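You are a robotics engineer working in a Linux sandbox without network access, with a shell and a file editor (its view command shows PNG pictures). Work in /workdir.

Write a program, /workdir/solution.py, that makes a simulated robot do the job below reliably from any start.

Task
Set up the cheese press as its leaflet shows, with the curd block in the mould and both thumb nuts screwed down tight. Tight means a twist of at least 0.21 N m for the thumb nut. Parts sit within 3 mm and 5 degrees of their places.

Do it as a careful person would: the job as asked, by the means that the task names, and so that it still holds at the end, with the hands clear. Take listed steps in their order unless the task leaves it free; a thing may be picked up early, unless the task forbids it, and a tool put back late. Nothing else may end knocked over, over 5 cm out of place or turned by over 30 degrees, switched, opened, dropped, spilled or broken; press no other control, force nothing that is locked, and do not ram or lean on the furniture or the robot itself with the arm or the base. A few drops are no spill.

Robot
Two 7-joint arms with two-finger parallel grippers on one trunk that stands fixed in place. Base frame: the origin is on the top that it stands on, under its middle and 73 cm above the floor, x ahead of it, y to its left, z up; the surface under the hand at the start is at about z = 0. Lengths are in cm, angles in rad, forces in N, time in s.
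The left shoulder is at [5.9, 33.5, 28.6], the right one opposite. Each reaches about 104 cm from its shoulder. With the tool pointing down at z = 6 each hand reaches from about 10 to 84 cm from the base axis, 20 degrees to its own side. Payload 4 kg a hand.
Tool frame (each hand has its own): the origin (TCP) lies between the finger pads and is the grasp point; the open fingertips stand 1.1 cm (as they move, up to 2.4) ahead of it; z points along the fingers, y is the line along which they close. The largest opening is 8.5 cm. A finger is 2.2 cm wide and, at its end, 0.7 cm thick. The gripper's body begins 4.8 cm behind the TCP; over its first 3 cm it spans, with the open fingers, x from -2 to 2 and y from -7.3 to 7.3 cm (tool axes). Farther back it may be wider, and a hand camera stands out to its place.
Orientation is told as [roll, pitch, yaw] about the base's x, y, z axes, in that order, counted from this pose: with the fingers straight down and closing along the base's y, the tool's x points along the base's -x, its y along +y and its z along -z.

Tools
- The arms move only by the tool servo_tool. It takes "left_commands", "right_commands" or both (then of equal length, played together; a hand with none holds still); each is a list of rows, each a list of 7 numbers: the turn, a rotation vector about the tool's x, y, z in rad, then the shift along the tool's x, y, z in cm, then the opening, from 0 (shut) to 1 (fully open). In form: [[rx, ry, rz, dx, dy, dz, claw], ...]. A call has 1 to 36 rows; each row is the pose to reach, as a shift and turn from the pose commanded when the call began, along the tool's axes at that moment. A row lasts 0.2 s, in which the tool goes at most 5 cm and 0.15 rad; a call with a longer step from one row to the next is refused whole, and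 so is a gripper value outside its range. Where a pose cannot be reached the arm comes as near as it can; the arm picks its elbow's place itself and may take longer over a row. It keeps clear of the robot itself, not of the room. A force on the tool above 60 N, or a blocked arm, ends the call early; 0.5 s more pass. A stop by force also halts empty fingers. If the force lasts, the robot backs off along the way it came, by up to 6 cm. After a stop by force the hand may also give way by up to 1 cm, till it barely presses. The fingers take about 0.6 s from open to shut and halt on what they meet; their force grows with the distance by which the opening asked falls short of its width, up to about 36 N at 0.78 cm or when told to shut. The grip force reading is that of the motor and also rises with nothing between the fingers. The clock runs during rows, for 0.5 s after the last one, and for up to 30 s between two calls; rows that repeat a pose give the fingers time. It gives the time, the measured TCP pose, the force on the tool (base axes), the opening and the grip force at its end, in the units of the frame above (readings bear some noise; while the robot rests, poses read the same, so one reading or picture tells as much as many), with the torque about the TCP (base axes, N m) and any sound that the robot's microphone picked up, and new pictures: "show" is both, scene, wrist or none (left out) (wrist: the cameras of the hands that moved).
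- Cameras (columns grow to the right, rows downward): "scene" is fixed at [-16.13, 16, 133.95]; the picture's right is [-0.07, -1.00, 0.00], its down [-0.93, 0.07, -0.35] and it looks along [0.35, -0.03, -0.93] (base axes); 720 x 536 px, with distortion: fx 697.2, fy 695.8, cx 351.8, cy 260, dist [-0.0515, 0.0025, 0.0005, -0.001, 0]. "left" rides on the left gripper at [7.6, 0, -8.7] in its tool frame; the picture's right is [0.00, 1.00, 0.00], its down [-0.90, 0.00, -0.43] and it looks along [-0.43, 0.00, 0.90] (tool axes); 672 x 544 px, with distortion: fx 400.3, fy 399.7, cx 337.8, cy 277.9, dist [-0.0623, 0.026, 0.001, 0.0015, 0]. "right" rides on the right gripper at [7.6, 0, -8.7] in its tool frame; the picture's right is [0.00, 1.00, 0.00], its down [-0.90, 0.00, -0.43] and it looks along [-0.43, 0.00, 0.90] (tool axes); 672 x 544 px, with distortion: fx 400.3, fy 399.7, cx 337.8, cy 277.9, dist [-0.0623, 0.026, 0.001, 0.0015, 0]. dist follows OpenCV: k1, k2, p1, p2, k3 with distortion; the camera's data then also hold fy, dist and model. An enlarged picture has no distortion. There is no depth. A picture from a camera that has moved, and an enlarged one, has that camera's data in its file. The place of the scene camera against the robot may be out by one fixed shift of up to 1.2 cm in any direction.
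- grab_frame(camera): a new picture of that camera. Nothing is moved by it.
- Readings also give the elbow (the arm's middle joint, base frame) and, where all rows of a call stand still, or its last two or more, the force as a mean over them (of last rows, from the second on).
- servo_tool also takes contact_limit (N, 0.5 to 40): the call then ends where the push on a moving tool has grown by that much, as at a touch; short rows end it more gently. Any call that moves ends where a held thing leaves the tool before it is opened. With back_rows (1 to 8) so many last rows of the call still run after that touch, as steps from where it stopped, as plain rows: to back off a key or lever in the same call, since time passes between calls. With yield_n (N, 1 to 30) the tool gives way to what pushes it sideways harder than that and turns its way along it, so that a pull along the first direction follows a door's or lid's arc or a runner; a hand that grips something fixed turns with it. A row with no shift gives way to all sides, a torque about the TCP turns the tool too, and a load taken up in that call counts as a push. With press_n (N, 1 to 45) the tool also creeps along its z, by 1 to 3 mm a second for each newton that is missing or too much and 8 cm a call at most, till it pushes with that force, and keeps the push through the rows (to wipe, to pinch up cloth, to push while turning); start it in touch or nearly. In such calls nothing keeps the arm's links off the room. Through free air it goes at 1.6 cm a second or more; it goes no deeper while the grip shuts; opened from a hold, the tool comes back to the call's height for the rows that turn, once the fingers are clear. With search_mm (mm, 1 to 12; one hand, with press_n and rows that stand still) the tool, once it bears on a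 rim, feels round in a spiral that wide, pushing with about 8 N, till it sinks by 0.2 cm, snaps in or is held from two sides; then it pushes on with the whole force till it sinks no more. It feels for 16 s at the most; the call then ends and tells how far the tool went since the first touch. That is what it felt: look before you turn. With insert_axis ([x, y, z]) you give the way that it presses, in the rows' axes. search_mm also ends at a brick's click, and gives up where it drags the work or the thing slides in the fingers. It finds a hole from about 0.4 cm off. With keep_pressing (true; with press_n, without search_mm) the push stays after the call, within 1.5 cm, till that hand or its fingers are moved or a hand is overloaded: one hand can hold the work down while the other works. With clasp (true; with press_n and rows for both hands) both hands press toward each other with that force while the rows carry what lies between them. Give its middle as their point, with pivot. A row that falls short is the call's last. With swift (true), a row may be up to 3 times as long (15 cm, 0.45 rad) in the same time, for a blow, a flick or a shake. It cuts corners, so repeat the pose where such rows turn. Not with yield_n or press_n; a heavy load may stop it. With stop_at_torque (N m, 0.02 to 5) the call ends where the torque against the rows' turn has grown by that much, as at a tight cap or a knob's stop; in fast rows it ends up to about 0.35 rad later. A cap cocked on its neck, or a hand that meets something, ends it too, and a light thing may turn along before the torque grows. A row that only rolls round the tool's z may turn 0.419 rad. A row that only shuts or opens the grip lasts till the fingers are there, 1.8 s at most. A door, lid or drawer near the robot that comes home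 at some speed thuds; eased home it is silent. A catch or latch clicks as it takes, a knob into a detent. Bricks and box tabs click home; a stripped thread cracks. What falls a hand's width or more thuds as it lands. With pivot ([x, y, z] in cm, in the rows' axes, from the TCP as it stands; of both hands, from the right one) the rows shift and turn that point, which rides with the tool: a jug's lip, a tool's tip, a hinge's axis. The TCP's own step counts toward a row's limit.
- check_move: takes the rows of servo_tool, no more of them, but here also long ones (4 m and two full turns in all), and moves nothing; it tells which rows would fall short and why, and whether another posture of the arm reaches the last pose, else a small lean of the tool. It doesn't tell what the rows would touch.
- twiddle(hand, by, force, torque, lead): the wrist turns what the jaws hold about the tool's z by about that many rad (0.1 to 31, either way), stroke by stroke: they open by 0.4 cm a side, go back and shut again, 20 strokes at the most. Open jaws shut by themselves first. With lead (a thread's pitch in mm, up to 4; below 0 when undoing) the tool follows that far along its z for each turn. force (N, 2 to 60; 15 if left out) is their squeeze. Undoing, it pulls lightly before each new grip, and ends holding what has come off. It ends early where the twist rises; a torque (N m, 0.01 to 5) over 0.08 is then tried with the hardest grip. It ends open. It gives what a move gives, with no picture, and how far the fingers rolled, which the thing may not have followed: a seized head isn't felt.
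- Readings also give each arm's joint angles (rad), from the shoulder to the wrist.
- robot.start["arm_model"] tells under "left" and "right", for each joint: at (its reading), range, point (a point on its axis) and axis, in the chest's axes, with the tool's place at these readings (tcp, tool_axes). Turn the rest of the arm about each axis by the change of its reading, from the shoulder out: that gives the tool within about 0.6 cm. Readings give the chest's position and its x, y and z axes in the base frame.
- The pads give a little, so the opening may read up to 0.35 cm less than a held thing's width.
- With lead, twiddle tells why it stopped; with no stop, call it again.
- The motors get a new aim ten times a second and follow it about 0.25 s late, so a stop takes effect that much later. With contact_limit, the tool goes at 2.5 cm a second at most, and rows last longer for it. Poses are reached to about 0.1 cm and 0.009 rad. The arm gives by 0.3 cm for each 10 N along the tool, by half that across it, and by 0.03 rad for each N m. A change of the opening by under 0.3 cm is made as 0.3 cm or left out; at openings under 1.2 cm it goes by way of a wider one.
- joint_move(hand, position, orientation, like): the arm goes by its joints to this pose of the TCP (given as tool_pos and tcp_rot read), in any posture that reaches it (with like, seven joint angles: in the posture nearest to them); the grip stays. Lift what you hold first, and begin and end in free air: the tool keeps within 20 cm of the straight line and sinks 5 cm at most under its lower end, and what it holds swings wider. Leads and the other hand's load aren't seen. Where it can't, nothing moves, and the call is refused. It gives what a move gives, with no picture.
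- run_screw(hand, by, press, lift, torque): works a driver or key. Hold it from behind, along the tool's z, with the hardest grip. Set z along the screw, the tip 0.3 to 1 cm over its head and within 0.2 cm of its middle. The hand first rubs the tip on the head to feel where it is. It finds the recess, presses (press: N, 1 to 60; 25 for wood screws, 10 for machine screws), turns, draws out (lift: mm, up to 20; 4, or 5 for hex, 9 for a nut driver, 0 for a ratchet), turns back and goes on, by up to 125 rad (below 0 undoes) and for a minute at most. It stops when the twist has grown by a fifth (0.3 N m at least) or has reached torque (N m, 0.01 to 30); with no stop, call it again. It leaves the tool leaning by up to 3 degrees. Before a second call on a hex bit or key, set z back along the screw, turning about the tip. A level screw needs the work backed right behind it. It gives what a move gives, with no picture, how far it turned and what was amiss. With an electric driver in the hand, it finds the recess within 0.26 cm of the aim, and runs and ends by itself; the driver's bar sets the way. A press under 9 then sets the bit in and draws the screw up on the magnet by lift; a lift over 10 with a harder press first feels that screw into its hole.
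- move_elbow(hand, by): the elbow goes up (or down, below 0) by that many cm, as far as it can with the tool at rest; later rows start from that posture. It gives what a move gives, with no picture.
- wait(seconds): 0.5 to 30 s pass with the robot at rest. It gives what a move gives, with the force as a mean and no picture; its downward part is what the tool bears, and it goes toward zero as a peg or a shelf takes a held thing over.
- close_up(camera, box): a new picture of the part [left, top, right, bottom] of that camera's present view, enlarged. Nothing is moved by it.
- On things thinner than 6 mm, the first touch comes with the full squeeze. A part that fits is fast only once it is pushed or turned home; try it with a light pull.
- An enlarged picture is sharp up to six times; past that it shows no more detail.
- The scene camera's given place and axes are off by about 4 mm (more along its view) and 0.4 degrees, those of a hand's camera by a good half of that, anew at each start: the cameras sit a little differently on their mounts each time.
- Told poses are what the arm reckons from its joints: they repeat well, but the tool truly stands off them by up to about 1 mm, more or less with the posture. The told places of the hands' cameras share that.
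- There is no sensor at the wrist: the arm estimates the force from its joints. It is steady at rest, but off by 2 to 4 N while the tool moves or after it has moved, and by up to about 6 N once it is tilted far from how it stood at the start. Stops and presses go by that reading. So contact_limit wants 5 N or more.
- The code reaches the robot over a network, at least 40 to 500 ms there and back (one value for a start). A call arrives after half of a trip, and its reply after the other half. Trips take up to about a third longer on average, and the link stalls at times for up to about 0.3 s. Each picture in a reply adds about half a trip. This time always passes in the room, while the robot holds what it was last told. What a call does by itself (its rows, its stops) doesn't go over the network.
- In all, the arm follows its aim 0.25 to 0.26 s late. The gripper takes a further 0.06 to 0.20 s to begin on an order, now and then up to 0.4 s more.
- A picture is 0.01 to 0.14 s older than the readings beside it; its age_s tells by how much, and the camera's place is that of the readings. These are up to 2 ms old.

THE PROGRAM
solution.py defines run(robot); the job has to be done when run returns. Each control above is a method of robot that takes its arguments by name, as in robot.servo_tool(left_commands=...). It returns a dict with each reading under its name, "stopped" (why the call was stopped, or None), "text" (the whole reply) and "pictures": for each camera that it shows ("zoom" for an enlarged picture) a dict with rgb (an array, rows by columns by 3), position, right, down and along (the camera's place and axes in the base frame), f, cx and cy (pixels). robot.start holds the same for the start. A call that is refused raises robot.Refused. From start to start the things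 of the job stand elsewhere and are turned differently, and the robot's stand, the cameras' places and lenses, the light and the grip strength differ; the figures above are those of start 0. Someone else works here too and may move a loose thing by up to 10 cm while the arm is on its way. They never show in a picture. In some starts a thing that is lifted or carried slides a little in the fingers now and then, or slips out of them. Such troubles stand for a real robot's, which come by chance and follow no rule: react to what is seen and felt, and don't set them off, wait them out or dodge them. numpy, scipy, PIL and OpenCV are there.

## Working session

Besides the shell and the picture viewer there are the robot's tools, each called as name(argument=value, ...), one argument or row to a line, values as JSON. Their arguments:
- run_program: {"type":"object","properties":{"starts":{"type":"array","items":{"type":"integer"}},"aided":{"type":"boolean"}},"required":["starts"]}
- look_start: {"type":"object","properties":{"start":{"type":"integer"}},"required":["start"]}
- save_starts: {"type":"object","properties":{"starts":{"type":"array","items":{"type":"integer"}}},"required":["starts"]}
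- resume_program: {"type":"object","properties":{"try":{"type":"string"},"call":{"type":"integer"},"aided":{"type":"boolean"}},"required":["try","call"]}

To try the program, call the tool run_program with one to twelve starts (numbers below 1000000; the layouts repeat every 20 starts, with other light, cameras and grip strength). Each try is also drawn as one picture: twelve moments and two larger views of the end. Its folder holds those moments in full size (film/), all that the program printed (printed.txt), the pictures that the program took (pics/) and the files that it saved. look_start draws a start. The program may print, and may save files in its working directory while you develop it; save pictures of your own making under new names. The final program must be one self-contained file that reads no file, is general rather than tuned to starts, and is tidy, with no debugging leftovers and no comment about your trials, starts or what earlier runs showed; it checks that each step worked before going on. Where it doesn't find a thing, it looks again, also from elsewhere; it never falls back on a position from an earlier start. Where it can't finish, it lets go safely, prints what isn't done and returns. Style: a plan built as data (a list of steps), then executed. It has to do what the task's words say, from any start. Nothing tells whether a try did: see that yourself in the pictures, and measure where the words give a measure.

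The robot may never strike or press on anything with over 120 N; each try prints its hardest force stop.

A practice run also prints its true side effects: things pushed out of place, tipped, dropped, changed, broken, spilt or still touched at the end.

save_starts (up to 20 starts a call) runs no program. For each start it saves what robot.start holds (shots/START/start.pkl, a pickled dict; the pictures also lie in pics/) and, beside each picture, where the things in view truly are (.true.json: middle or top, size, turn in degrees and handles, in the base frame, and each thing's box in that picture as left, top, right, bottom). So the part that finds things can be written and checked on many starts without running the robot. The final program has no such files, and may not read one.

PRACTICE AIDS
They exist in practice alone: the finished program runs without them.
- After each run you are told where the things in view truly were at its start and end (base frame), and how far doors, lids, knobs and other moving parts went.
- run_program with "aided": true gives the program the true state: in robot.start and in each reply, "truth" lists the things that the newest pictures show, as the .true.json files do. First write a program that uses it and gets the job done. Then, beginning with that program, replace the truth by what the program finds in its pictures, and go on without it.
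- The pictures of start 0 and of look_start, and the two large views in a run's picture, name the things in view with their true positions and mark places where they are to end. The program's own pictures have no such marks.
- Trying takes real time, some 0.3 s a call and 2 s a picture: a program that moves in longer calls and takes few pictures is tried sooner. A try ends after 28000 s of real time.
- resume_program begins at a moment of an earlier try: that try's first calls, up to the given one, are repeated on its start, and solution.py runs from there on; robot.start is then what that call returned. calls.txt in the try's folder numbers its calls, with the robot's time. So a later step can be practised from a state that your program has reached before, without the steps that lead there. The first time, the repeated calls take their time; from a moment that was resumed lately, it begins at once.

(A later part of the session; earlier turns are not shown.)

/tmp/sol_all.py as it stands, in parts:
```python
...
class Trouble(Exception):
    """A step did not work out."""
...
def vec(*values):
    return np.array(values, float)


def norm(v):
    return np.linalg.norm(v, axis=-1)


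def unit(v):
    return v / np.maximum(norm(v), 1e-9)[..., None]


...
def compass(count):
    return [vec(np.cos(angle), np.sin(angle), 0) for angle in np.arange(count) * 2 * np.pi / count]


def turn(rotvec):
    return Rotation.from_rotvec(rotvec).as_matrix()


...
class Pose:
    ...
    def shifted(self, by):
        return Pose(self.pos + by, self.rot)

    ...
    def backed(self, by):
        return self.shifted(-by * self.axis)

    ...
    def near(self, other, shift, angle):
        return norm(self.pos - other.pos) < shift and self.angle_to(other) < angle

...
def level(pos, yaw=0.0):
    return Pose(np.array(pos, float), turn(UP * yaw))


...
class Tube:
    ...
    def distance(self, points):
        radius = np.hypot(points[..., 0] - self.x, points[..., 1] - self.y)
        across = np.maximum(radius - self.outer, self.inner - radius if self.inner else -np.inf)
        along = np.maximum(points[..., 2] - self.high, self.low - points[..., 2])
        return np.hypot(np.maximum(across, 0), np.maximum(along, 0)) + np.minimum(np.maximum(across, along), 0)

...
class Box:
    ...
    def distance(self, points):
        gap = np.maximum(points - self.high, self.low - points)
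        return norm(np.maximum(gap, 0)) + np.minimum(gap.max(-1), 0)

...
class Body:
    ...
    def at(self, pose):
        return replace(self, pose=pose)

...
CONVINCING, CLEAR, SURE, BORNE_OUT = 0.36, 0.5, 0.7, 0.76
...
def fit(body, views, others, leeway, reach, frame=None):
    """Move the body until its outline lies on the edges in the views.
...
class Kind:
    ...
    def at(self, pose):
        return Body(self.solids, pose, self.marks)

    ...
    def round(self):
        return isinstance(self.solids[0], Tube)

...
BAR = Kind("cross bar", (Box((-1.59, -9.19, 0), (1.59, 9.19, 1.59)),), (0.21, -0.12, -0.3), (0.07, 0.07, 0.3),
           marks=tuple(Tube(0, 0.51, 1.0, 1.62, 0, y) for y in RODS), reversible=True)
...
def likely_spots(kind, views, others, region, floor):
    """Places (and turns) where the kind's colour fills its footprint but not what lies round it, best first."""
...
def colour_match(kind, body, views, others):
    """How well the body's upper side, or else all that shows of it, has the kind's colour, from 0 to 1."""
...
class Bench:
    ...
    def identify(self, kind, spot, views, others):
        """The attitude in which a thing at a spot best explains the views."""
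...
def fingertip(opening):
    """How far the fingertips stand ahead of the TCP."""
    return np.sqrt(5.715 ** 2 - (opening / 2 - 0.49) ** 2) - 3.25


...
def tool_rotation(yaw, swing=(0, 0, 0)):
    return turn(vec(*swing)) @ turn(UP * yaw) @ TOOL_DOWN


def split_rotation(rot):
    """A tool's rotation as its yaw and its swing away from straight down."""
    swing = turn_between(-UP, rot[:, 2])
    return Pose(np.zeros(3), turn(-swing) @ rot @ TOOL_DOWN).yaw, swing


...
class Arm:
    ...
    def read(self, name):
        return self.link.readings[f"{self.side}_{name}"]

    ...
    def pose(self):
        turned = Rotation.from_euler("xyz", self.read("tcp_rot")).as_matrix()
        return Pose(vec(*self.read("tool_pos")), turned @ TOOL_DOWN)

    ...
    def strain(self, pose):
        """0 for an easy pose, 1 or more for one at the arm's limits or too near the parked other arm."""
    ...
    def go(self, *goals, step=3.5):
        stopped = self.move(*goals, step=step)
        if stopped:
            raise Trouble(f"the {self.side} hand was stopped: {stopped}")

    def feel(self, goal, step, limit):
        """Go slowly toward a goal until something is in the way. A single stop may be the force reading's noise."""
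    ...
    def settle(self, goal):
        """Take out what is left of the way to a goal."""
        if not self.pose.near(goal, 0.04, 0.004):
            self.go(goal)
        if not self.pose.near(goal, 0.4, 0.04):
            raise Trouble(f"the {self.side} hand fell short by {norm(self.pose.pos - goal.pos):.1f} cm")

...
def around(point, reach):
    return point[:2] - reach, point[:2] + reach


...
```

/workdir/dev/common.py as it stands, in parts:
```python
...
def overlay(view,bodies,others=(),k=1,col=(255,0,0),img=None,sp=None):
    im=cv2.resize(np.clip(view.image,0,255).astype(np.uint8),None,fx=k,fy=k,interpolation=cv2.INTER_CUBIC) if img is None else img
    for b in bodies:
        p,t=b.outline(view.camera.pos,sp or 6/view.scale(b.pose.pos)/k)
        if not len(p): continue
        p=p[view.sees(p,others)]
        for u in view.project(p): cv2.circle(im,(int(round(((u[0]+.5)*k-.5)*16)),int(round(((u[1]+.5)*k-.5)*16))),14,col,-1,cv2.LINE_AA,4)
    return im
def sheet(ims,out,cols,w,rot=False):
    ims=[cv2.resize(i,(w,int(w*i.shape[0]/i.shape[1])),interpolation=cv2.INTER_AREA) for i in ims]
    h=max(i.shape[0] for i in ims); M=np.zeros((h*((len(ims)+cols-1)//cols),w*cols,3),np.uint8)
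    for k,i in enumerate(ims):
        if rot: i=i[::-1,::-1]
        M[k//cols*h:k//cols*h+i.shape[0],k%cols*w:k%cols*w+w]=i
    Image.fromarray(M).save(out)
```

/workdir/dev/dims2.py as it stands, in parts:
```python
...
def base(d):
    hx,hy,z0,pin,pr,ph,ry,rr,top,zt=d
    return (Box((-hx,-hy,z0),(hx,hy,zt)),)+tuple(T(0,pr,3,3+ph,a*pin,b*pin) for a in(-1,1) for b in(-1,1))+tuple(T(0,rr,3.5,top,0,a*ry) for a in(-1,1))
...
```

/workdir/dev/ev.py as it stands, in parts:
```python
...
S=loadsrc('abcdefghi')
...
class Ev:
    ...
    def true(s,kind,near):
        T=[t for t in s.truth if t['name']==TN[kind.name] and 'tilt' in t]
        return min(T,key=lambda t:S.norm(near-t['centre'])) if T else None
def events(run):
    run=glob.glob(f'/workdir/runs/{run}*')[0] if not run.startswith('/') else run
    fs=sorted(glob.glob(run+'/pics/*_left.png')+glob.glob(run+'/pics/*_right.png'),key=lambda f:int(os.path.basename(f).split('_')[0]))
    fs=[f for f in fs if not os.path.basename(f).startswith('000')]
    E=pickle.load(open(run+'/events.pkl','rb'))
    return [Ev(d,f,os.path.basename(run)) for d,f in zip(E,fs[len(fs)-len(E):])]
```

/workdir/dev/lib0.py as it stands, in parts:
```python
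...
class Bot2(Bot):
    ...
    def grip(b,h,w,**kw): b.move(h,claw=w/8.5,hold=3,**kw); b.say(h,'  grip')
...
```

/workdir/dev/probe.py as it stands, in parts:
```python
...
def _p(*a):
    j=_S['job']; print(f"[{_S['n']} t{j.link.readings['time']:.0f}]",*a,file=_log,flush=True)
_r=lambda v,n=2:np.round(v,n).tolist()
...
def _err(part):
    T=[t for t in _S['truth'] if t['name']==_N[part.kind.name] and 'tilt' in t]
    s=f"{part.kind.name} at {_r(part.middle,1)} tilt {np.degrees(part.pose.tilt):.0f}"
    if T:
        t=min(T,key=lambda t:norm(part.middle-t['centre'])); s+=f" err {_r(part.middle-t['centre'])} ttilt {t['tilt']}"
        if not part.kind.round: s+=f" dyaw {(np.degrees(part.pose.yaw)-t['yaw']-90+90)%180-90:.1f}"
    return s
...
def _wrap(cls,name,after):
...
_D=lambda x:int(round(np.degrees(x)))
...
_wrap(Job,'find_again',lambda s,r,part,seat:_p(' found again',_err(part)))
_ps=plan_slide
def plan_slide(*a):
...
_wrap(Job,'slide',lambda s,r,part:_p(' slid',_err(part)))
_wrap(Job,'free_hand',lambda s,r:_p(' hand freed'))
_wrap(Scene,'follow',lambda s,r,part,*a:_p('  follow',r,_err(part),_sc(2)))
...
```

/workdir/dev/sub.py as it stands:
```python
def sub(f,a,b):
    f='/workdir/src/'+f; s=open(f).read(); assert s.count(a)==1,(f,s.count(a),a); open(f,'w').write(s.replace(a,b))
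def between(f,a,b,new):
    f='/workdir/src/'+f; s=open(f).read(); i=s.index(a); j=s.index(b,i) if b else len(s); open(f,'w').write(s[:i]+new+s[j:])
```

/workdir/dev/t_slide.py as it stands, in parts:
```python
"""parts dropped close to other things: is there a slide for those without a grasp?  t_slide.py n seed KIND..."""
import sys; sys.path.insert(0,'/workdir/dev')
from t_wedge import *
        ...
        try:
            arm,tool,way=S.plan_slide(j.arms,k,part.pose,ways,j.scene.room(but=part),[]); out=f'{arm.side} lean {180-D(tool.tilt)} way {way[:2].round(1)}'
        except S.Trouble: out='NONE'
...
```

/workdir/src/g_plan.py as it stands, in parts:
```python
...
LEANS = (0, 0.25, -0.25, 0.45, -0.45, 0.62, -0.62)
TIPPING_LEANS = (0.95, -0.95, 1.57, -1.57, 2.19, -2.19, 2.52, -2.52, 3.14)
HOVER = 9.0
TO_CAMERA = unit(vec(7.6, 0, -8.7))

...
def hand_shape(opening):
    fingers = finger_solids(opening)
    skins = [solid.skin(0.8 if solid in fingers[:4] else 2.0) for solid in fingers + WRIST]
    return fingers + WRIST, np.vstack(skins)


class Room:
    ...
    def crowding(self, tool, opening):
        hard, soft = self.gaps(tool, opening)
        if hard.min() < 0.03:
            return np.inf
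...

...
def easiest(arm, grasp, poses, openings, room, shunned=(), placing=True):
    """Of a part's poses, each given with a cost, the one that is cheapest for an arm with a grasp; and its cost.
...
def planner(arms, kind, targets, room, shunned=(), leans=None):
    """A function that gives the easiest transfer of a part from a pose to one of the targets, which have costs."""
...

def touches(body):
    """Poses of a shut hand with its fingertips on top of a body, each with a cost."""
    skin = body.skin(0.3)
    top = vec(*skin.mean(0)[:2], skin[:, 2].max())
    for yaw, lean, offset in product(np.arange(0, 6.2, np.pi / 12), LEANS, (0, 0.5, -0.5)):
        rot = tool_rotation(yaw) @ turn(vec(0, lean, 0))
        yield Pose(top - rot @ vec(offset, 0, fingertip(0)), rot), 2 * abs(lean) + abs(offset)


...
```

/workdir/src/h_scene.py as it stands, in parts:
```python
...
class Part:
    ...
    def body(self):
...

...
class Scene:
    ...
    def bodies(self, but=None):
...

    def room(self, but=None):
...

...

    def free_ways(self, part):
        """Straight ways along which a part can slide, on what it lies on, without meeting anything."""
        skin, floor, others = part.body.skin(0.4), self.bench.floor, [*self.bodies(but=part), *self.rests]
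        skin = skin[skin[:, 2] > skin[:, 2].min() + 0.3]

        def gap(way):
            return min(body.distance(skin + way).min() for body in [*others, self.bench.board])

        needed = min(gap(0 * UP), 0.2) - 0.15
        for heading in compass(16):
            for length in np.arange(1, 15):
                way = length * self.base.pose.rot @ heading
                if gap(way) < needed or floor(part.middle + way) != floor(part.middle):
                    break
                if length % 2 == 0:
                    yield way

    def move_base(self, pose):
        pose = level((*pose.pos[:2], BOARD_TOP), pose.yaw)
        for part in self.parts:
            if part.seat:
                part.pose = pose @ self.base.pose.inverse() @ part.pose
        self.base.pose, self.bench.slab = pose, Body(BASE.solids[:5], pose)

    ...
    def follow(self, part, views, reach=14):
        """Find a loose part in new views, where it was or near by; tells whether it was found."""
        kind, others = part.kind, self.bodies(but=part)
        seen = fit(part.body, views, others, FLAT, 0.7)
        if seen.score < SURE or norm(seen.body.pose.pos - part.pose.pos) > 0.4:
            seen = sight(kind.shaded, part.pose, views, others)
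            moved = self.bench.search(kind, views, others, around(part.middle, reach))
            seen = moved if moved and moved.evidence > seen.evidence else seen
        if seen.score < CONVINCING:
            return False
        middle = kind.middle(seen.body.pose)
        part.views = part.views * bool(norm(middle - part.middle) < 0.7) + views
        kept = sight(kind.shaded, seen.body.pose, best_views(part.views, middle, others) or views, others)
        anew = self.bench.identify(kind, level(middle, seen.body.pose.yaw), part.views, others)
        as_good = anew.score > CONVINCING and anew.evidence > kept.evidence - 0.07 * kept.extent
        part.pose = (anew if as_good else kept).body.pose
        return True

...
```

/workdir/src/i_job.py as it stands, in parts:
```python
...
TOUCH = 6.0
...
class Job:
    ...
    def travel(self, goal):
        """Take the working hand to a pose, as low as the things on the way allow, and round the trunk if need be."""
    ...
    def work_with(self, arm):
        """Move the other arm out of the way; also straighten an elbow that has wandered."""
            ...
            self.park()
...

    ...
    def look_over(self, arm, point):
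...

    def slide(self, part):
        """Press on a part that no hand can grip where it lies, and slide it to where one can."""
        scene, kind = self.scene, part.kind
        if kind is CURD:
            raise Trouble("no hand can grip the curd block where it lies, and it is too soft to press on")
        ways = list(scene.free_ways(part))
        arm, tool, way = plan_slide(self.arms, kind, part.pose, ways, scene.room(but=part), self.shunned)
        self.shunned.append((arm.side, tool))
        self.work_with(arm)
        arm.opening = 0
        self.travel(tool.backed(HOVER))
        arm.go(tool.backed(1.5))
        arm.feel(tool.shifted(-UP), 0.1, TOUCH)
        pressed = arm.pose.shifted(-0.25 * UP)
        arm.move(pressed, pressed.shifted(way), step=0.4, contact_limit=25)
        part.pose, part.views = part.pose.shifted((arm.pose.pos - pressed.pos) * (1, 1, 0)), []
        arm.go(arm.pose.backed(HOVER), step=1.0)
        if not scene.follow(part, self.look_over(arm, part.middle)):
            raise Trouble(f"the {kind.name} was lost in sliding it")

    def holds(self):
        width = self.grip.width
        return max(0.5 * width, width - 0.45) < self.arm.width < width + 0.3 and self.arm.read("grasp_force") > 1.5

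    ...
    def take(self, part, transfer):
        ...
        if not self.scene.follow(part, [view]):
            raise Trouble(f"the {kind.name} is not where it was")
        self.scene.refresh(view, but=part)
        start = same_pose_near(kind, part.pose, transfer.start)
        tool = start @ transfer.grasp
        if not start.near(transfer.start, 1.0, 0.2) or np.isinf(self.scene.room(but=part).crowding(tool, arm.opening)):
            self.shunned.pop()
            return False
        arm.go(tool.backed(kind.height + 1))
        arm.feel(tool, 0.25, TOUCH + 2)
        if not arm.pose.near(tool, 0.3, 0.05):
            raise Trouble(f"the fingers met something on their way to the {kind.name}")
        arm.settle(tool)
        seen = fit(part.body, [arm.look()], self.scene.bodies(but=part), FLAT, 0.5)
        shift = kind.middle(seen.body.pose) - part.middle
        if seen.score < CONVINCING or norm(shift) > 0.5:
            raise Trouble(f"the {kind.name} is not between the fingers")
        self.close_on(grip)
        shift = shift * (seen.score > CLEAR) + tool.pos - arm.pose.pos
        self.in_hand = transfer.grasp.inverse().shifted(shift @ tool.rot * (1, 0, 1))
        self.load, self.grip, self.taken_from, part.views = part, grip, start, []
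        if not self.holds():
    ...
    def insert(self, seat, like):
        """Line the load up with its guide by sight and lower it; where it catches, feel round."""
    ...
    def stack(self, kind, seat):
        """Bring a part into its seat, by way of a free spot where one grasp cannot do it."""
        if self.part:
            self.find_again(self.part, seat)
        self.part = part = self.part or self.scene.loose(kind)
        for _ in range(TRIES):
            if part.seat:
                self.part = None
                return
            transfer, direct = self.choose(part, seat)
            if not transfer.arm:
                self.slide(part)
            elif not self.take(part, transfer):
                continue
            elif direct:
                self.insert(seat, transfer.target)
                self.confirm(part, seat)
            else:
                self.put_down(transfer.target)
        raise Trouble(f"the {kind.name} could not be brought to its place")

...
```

```bash
cd /workdir && python - <<'EOF'
import sys; sys.path.insert(0,'/workdir/dev')
from sub import *
between('g_plan.py','def touches(body):',None,'''def pushers(body, way):
    """Poses of a shut hand that stands low behind a body, ready to push it that way; each with a cost."""
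    skin, heading = body.skin(0.3), np.arctan2(way[1], way[0])
    foot = level((*skin.mean(0)[:2], skin[:, 2].min()), heading)
    for quarter, lean, offset in product(range(4), LEANS, (0, 0.5, -0.5)):
        rot = tool_rotation(heading + quarter * np.pi / 2) @ turn(vec(0, lean, 0))
        tool = Pose(foot.out(vec(0, offset, 0.35 + 1.12 * abs(np.sin(lean)))), rot).backed(fingertip(0))
        while body.distance(tool.out(hand_shape(0)[1])).min() < RUN_UP:
            tool = tool.shifted(-0.2 * unit(way))
        yield tool, 2 * abs(lean) + abs(offset)


def plan_push(arms, kind, pose, ways, room, shunned):
    """An arm, its pose behind a part and its stroke, to push the part along one of the ways to a place for a grip."""
    def effort(way):
        end = pose.shifted(way)
        return planner(arms, kind, [(end, 0.1 * norm(way))], room)(end).cost

    def passes(arm, tool, stroke):
        return all(arm.strain(place) < 1 and np.isfinite(room.crowding(place, 0))
                   for place in (tool.shifted(share * stroke) for share in np.linspace(0, 1, 8)))

    options = []
    for way, arm in product(ways, arms):
        stroke = way + RUN_UP * unit(way)
        tools = [(tool, cost) for tool, cost in pushers(kind.at(pose), way) if passes(arm, tool, stroke)]
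        cost, tool = easiest(arm, Pose(np.zeros(3)), tools, [0], room, shunned, placing=False)
        if tool:
            options.append((0.3 * cost + effort(way), arm, tool, stroke))
    cost, *best = min(options, key=lambda option: option[0], default=[np.inf])
    if np.isinf(cost):
        raise Trouble(f"no hand can get at the {kind.name} where it lies")
    return best
''')
sub('g_plan.py','HOVER = 9.0\n','HOVER, RUN_UP = 9.0, 0.7\n')
between('h_scene.py','    def free_ways(self, part):','    def move_base(self, pose):','''    def free_ways(self, part):
        """Straight ways along which a part can be pushed, on what it lies on, without more than grazing anything."""
        skin, floor = part.body.skin(0.4), self.bench.floor
        skin = skin[skin[:, 2] > skin[:, 2].min() + 0.3]
        others = [*self.bodies(but=part), *self.rests, self.bench.board]
        frame, count = (self.base.pose, 8) if part.kind.round else (level((0, 0, 0), part.pose.yaw), 4)
        for heading in compass(count):
            for length in (2, 4, 6, 9, 12, 15):
                way = length * frame.rot @ heading
                gap = min(body.distance(skin + way).min() for body in others)
                if gap < -0.2 * min(length, 6) or floor(part.middle + way) != floor(part.middle):
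                    break
                yield way

''')
between('i_job.py','    def slide(self, part):','    def holds(self):','''    def push_clear(self, part):
        """Push a part that no hand can grip where it lies to where one can."""
        scene, kind = self.scene, part.kind
        arm, tool, stroke = plan_push(self.arms, kind, part.pose, scene.free_ways(part), scene.room(but=part),
                                      self.shunned)
        self.shunned.append((arm.side, tool))
        self.work_with(arm)
        arm.opening = 0
        self.travel(tool.backed(HOVER))
        self.reach_down(tool, kind)
        arm.feel(tool.shifted(stroke), 0.45, 2 * TOUCH)
        part.pose, part.views = part.pose.shifted(arm.pose.pos - tool.pos - RUN_UP * unit(stroke)), []
        arm.go(arm.pose.shifted(-RUN_UP * unit(stroke)).backed(HOVER), step=1.0)
        if not scene.follow(part, self.look_over(arm, part.middle)):
            raise Trouble(f"the {kind.name} was lost from sight")

    def reach_down(self, tool, kind):
        """Bring the fingers down beside a part, the last stretch by feel."""
        self.arm.go(tool.backed(kind.height + 1))
        self.arm.feel(tool, 0.25, TOUCH + 2)
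        if not self.arm.pose.near(tool, 0.3, 0.05):
            raise Trouble(f"the fingers met something on their way to the {kind.name}")
        self.arm.settle(tool)

''')
sub('i_job.py','''        arm.go(tool.backed(kind.height + 1))
        arm.feel(tool, 0.25, TOUCH + 2)
        if not arm.pose.near(tool, 0.3, 0.05):
            raise Trouble(f"the fingers met something on their way to the {kind.name}")
        arm.settle(tool)
        seen =''','''        self.reach_down(tool, kind)
        seen =''')
sub('i_job.py','self.slide(part)','self.push_clear(part)')
sub('h_scene.py','''        """Find a loose part in new views, where it was or near by; tells whether it was found."""''','''        """Find a loose part in new views, where it was or near by; tells whether it was found.

        The bar is always sought afresh: it fits its old pose fairly well even when it has moved lengthwise.
        """''')
sub('h_scene.py','if seen.score < SURE or norm(seen.body.pose.pos - part.pose.pos) > 0.4:','if seen.score < SURE or norm(seen.body.pose.pos - part.pose.pos) > 0.4 or kind is BAR:')
p=open('/workdir/dev/probe.py').read()
i=p.index('_ps=plan_slide'); j=p.index("_wrap(Job,'free_hand'")
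p=p[:i]+"""_ps=plan_push
def plan_push(*a):
    t0=_time.process_time(); r=_ps(*a); _p(' PUSH',r[0].side,_r(r[1].pos),'yaw',_D(split_rotation(r[1].rot)[0]),'lean',180-_D(r[1].tilt),'way',_r(r[2]),f'{_time.process_time()-t0:.0f}s'); return r
_wrap(Job,'push_clear',lambda s,r,part:_p(' pushed',_err(part)))
"""+p[j:]
open('/workdir/dev/probe.py','w').write(p)
EOF
sed -i 's/S.plan_slide/S.plan_push/' dev/t_slide.py
cat > dev/t_len.py <<'EOF'
"""the bar followed from a pose that is off lengthwise"""
import sys; sys.path.insert(0,'/workdir/dev')
from ev import *
E=events('052_start314'); groups=[]
for e in E:
    if e.by=='look_over':
        if groups and e.call-groups[-1][-1].call<=4: groups[-1].append(e)
        else: groups.append([e])
rng=np.random.default_rng(0)
for g in groups[1:40:3]:
    e=g[-1]; bar=[p for p in e.parts if p.kind is S.BAR][0]; t=e.true(S.BAR,bar.middle)
    if not t: continue
    out=[]
    for off in (0,1.2,-2.4,5,-9):
        bar.pose=S.level((t['centre'][0],t['centre'][1]+off,1.0)); bar.views=[]
        ok=e.scene.follow(bar,[x.view for x in g]); out.append(f'{ok:d} {np.round(bar.middle-t["centre"],1)} t{np.degrees(bar.pose.tilt):.0f}')
    print(e.call,len(g),' | '.join(out),flush=True)
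EOF
(OMP_NUM_THREADS=1 timeout 400 python dev/t_len.py > /tmp/c1.txt 2>&1; OMP_NUM_THREADS=1 timeout 300 python dev/t_slide.py 16 1 BAR  >> /tmp/c1.txt 2>&1 &) & OMP_NUM_THREADS=1 timeout 500 python dev/t_slide.py 6 2 COLLAR:side COLLAR NUT > /tmp/c2.txt 2>&1; cat /tmp/c1.txt /tmp/c2.txt
```

```text
41 3 1 [-0.1  0.  -0. ] t0 | 1 [-0.1  0.   0. ] t3 | 1 [-0.1  0.   0. ] t3 | 1 [-0.1  0.   0. ] t3 | 1 [-0.1  0.   0. ] t3
102 3 1 [-0. -0. -0.] t0 | 1 [-0. -0. -0.] t0 | 1 [-0. -0. -0.] t0 | 1 [-0. -0. -0.] t0 | 1 [-0. -0. -0.] t0
163 3 1 [-0.1 -0.  -0. ] t0 | 1 [-0.1  0.9 -0. ] t0 | 1 [-0.1 -2.4 -0. ] t0 | 1 [-0.1 -0.  -0. ] t0 | 1 [-0.1 -8.1 -0.1] t5
218 3 1 [-0. -0. -0.] t0 | 1 [-0. -0.  0.] t3 | 1 [-0. -0.  0.] t3 | 1 [-0. -0.  0.] t3 | 1 [-0.1 -8.2 -0. ] t0
292 3 1 [-0.1 -0.  -0. ] t0 | 1 [-0.1 -0.  -0. ] t0 | 1 [-0.1 -2.5 -0. ] t0 | 1 [-0.1 -0.  -0. ] t0 | 1 [-0.   2.5 -0. ] t0
342 3 1 [-0.1 -0.  -0. ] t0 | 1 [-0.1  0.9 -0. ] t0 | 1 [-0.1 -2.4 -0. ] t0 | 1 [-0.1 -0.  -0. ] t0 | 1 [-0.1 -8.7 -0. ] t0
395 3 1 [-0.1  0.  -0. ] t0 | 1 [-0.1  1.  -0. ] t0 | 1 [-0.1 -2.4 -0. ] t0 | 1 [-0.1  0.  -0. ] t0 | 1 [-0.1 -8.  -0.1] t4
453 3 1 [-0.  0. -0.] t0 | 1 [-0.  0.  0.] t3 | 1 [-0.1 -2.4 -0. ] t0 | 1 [-0.  0.  0.] t3 | 1 [-0.1 -8.3 -0. ] t0
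505 3 1 [-0.2 -0.1 -0.2] t12 | 1 [-0.2 -0.1 -0.1] t12 | 1 [-0.2 -0.1 -0.2] t12 | 1 [-0.2 -0.1 -0.2] t12 | 1 [-0.   2.3 -0. ] t0
BAR slab 0.6 [-8.6  3.1] yaw 2 16 ways: right lean 14 way [  0.5 -15.7] 42s
BAR rests 0.5 [-10.1  -0.3] yaw 1 13 ways: left lean 0 way [-0.2 12.7] 47s
COLLAR:side slab 0.3 [7.7 0.7] yaw 45 20 ways: NONE 13s
COLLAR:side whey dish 0.2 ONSLAB [-2.5 -5.2] yaw -15 13 ways: NONE 14s
COLLAR:side slab 0.3 [7.7 1.8] yaw -45 20 ways: NONE 12s
COLLAR:side slab 0.7 [-7.9 -4. ] yaw 60 28 ways: right lean 14 way [ 0.  -9.7] 38s
COLLAR:side slab 0.5 [-8.  -2.4] yaw 30 28 ways: right lean 14 way [ -0.  -12.7] 50s
COLLAR:side whey dish 0.5 ONSLAB [-2.9 -5.7] yaw -75 21 ways: left lean 26 way [-3.3  3.3] 29s
COLLAR slab 0.2 [ -3.2 -10.6] yaw 2 30 ways: right lean 26 way [-6.7  0. ] 117s
COLLAR rods 0.3 ONSLAB [ 1.7 -6.5] yaw -4 20 ways: left lean 36 way [-1.9 -1.9] 33s
COLLAR slab 0.1 [-7.5  3.3] yaw 5 29 ways: right lean 14 way [ -0.  -15.7] 42s
COLLAR slab 0.2 [-7.6 -1.7] yaw 7 29 ways: right lean 14 way [ -0.  -12.7] 62s
COLLAR rods 0.3 ONSLAB [-1.8  6.8] yaw 7 20 ways: right lean 26 way [1.9 1.9] 28s
```

```bash
cd /workdir && pkill -f t_slide; cat > dev/t_len2.py <<'EOF'
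import sys; sys.path.insert(0,'/workdir/dev')
from ev import *
E=events('052_start314'); groups=[]
for e in E:
    if e.by=='look_over':
        if groups and e.call-groups[-1][-1].call<=4: groups[-1].append(e)
        else: groups.append([e])
ims=[]
for g in groups:
    e=g[-1]
    if e.call not in (163,505): continue
    bar=[p for p in e.parts if p.kind is S.BAR][0]; t=e.true(S.BAR,bar.middle); V=[x.view for x in g]; others=e.scene.bodies(but=bar)
    true=S.level((*t['centre'][:2],1.0))
    for off in (0,1,-1,-2.4,2.4,-8):
        f=S.fit(S.BAR.at(true.shifted(S.vec(0,off,0))),V,others,S.FLAT,.7); print(e.call,off,np.round(f.body.pose.pos-true.pos,1),f'{f.score:.2f} {f.extent} ev {f.evidence:.0f} col {S.colour_match(S.BAR,f.body,V,others):.2f} {S.colour_match(S.BAR.shaded,f.body,V,others):.2f}')
    for sp in S.islice(S.likely_spots(S.BAR,V,others,S.around(true.pos,14),e.scene.bench.floor),4):
        s=e.scene.bench.identify(S.BAR,sp,V,others); print('  spot',np.round(sp.pos-true.pos,1),np.round(np.degrees(sp.yaw)),'->',np.round(s.body.pose.pos-true.pos,1),f'{s.score:.2f} {s.extent} t{np.degrees(s.body.pose.tilt):.0f}')
    ims+=[overlay(v,[S.BAR.at(true)],others,sp=.6) for v in V]
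sheet(ims,'/workdir/dev/a.png',3,520)
EOF
python dev/t_len2.py
```

```text
163 0 [-0.1 -0.   0. ] 0.90 477 ev 308 col 0.26 0.48
163 1 [-0.1  0.9  0. ] 0.66 496 ev 205 col 0.24 0.45
163 -1 [-0.1 -1.   0. ] 0.69 470 ev 207 col 0.28 0.51
163 -2.4 [-0.1 -2.4  0. ] 0.68 436 ev 188 col 0.27 0.50
163 2.4 [-0.1  2.4  0. ] 0.62 494 ev 183 col 0.25 0.45
163 -8 [-0.1 -7.8 -0. ] 0.52 369 ev 98 col 0.24 0.41
  spot [ 0.4 -0.4  1.6] 5.0 -> [-0.1 -0.   0. ] 0.58 477 t0
  spot [ -0.4 -10.8   1.6] -5.0 -> [  0.7 -10.    0. ] 0.06 123 t0
  spot [-0.4 10.   1.6] 5.0 -> [-0.   9.2  0. ] 0.15 499 t0
  spot [-12.4  -4.4   0.6] 5.0 -> [-12.9  -5.    0. ] 0.10 368 t0
505 0 [-0.  -0.1  0. ] 0.77 393 ev 205 col 0.35 0.45
505 1 [-0.   0.9  0. ] 0.56 379 ev 118 col 0.36 0.45
505 -1 [-0. -1.  0.] 0.54 410 ev 120 col 0.33 0.42
505 -2.4 [-0.1 -2.5  0. ] 0.49 423 ev 100 col 0.33 0.41
505 2.4 [-0.   2.3  0. ] 0.54 372 ev 107 col 0.35 0.45
505 -8 [ 0.5 -8.   0. ] 0.16 344 ev -32 col 0.29 0.31
  spot [0.4 0.4 1.6] 5.0 -> [-0.4 -0.1 -0.1] 0.78 389 t12
  spot [-0.4 10.8  1.6] 5.0 -> [0.  9.6 0. ] 0.19 228 t0
  spot [-2.  -9.2  1.6] -25.0 -> [-1.3 -9.4 -0. ] 0.06 323 t0Traceback (most recent call last):
  File "/workdir/dev/t_len2.py", line 17, in <module>
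    s=e.scene.bench.identify(S.BAR,sp,V,others); print('  spot',np.round(sp.pos-true.pos,1),np.round(np.degrees(sp.yaw)),'->',np.round(s.body.pose.pos-true.pos,1),f'{s.score:.2f} {s.extent} t{np.degrees(s.body.pose.tilt):.0f}')
                                                                                                                                       ^^^^^^^^^^^
AttributeError: 'NoneType' object has no attribute 'pose'
```

View /workdir/dev/a.png

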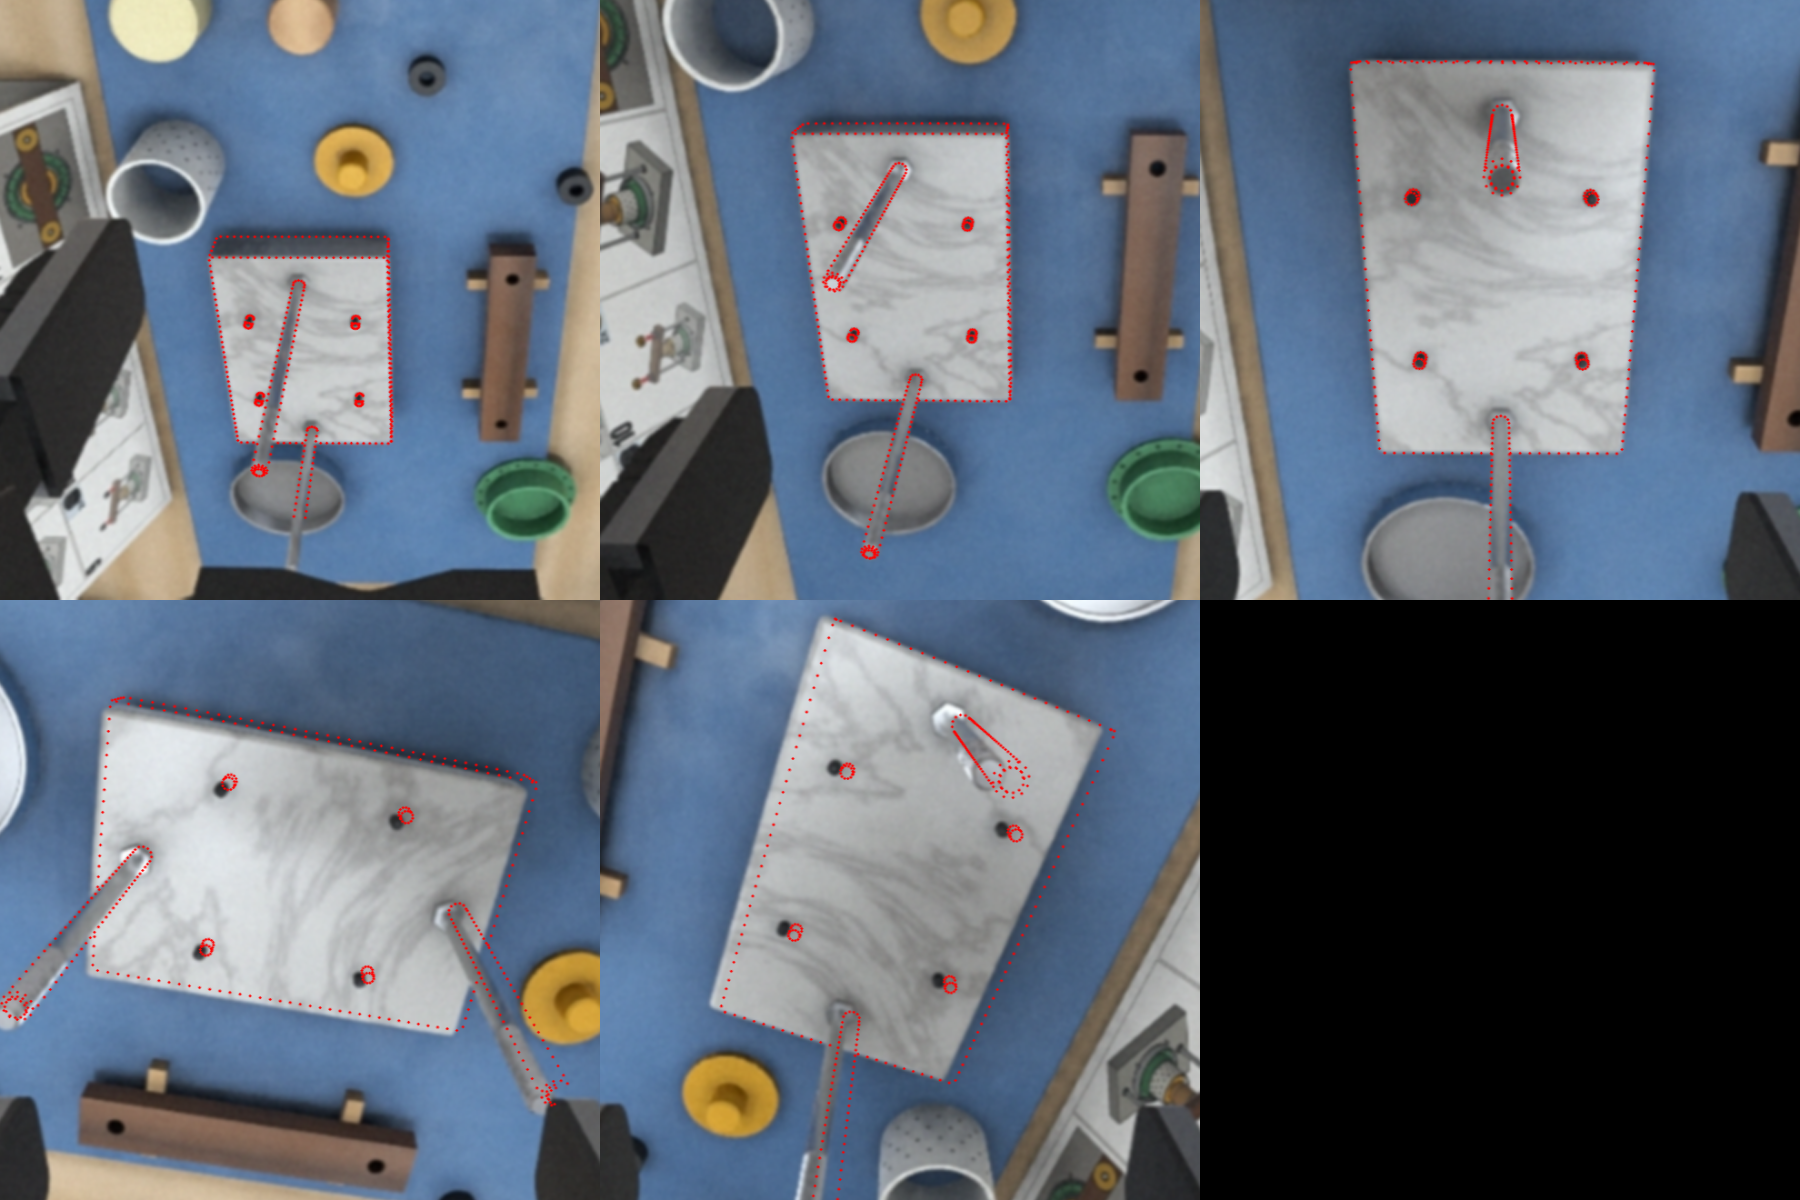

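```bash
cd /workdir && ls && ls dev src && wc -l src/*.py && cat build.sh && diff -r /tmp/src_v2 src | head -300
```

```text
__pycache__
build.sh
dev
pics
runs
shots
solution.py
src
start0
dev:
a.png
b.png
cal.py
colstat.py
common.py
data.py
dims.py
dims2.py
dims3.py
ev.py
final_v1.py
final_v2.py
lg.sh
lib0.py
m0.npy
m0.png
m1.png
m2.png
m3.png
m4.png
mkresume.py
mont.py
probe.py
rep.py
shot.py
show_survey.py
sub.py
sv.py
t_bias.py
t_bias2.py
t_bias3.py
t_bias4.py
t_cal.py
t_cal2.py
t_cal3.py
t_cal4.py
t_find1.py
t_find2.py
t_flip.py
t_flip2.py
t_follow.py
t_free.py
t_guide.py
t_hand.py
t_lean.py
t_len.py
t_len2.py
t_lid.py
t_mc.py
t_nuts.py
t_off.py
t_plan.py
t_rod.py
t_show.py
t_slid.py
t_slid2.py
t_slide.py
t_stack.py
t_survey.py
t_tint.py
t_tip.py
t_wedge.py
t_why.py
truth.py

src:
a_head.py
b_shapes.py
c_view.py
d_parts.py
e_find.py
f_arm.py
g_plan.py
h_scene.py
i_job.py
j_run.py
  106 src/a_head.py
  114 src/b_shapes.py
  213 src/c_view.py
   76 src/d_parts.py
  140 src/e_find.py
  198 src/f_arm.py
  202 src/g_plan.py
  217 src/h_scene.py
  427 src/i_job.py
   41 src/j_run.py
 1734 total
#!/bin/sh
cd /workdir
if [ "$1" = final ]; then cat src/*.py > solution.py; else cat src/*.py dev/probe.py $2 > solution.py; fi
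python -m py_compile solution.py && wc -l solution.py
diff -r /tmp/src_v2/g_plan.py src/g_plan.py
34c34
< HOVER = 9.0
---
> HOVER, RUN_UP = 9.0, 0.7
167a168,202
> 
> 
> def pushers(body, way):
>     """Poses of a shut hand that stands low behind a body, ready to push it that way; each with a cost."""
>     skin, heading = body.skin(0.3), np.arctan2(way[1], way[0])
>     foot = level((*skin.mean(0)[:2], skin[:, 2].min()), heading)
>     for quarter, lean, offset in product(range(4), LEANS, (0, 0.5, -0.5)):
>         rot = tool_rotation(heading + quarter * np.pi / 2) @ turn(vec(0, lean, 0))
>         tool = Pose(foot.out(vec(0, offset, 0.35 + 1.12 * abs(np.sin(lean)))), rot).backed(fingertip(0))
>         while body.distance(tool.out(hand_shape(0)[1])).min() < RUN_UP:
>             tool = tool.shifted(-0.2 * unit(way))
>         yield tool, 2 * abs(lean) + abs(offset)
> 
> 
> def plan_push(arms, kind, pose, ways, room, shunned):
>     """An arm, its pose behind a part and its stroke, to push the part along one of the ways to a place for a grip."""
>     def effort(way):
>         end = pose.shifted(way)
>         return planner(arms, kind, [(end, 0.1 * norm(way))], room)(end).cost
> 
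>     def passes(arm, tool, stroke):
>         return all(arm.strain(place) < 1 and np.isfinite(room.crowding(place, 0))
>                    for place in (tool.shifted(share * stroke) for share in np.linspace(0, 1, 8)))
> 
>     options = []
>     for way, arm in product(ways, arms):
>         stroke = way + RUN_UP * unit(way)
>         tools = [(tool, cost) for tool, cost in pushers(kind.at(pose), way) if passes(arm, tool, stroke)]
>         cost, tool = easiest(arm, Pose(np.zeros(3)), tools, [0], room, shunned, placing=False)
>         if tool:
>             options.append((0.3 * cost + effort(way), arm, tool, stroke))
>     cost, *best = min(options, key=lambda option: option[0], default=[np.inf])
>     if np.isinf(cost):
>         raise Trouble(f"no hand can get at the {kind.name} where it lies")
>     return best
diff -r /tmp/src_v2/h_scene.py src/h_scene.py
110a111,124
>     def free_ways(self, part):
>         """Straight ways along which a part can be pushed, on what it lies on, without more than grazing anything."""
>         skin, floor = part.body.skin(0.4), self.bench.floor
>         skin = skin[skin[:, 2] > skin[:, 2].min() + 0.3]
>         others = [*self.bodies(but=part), *self.rests, self.bench.board]
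>         frame, count = (self.base.pose, 8) if part.kind.round else (level((0, 0, 0), part.pose.yaw), 4)
>         for heading in compass(count):
>             for length in (2, 4, 6, 9, 12, 15):
>                 way = length * frame.rot @ heading
>                 gap = min(body.distance(skin + way).min() for body in others)
>                 if gap < -0.2 * min(length, 6) or floor(part.middle + way) != floor(part.middle):
>                     break
>                 yield way
> 
176c190,193
<         """Find a loose part in new views, where it was or near by; tells whether it was found."""
---
>         """Find a loose part in new views, where it was or near by; tells whether it was found.
> 
>         The bar is always sought afresh: it fits its old pose fairly well even when it has moved lengthwise.
>         """
179c196
<         if seen.score < SURE or norm(seen.body.pose.pos - part.pose.pos) > 0.4:
---
>         if seen.score < SURE or norm(seen.body.pose.pos - part.pose.pos) > 0.4 or kind is BAR:
diff -r /tmp/src_v2/i_job.py src/i_job.py
136,137c136,161
<                 return transfer, not axes
<         raise Trouble(f"no hand can take the {kind.name} where it lies")
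---
>                 break
>         return transfer, not axes
> 
>     def push_clear(self, part):
>         """Push a part that no hand can grip where it lies to where one can."""
>         scene, kind = self.scene, part.kind
>         arm, tool, stroke = plan_push(self.arms, kind, part.pose, scene.free_ways(part), scene.room(but=part),
>                                       self.shunned)
>         self.shunned.append((arm.side, tool))
>         self.work_with(arm)
>         arm.opening = 0
>         self.travel(tool.backed(HOVER))
>         self.reach_down(tool, kind)
>         arm.feel(tool.shifted(stroke), 0.45, 2 * TOUCH)
>         part.pose, part.views = part.pose.shifted(arm.pose.pos - tool.pos - RUN_UP * unit(stroke)), []
>         arm.go(arm.pose.shifted(-RUN_UP * unit(stroke)).backed(HOVER), step=1.0)
>         if not scene.follow(part, self.look_over(arm, part.middle)):
>             raise Trouble(f"the {kind.name} was lost from sight")
> 
>     def reach_down(self, tool, kind):
>         """Bring the fingers down beside a part, the last stretch by feel."""
>         self.arm.go(tool.backed(kind.height + 1))
>         self.arm.feel(tool, 0.25, TOUCH + 2)
>         if not self.arm.pose.near(tool, 0.3, 0.05):
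>             raise Trouble(f"the fingers met something on their way to the {kind.name}")
>         self.arm.settle(tool)
166,170c190
<         arm.go(tool.backed(kind.height + 1))
<         arm.feel(tool, 0.25, TOUCH + 2)
<         if not arm.pose.near(tool, 0.3, 0.05):
<             raise Trouble(f"the fingers met something on their way to the {kind.name}")
<         arm.settle(tool)
---
>         self.reach_down(tool, kind)
348c368,370
<             if not self.take(part, transfer):
---
>             if not transfer.arm:
>                 self.push_clear(part)
>             elif not self.take(part, transfer):
350c372
<             if direct:
---
>             elif direct:
```

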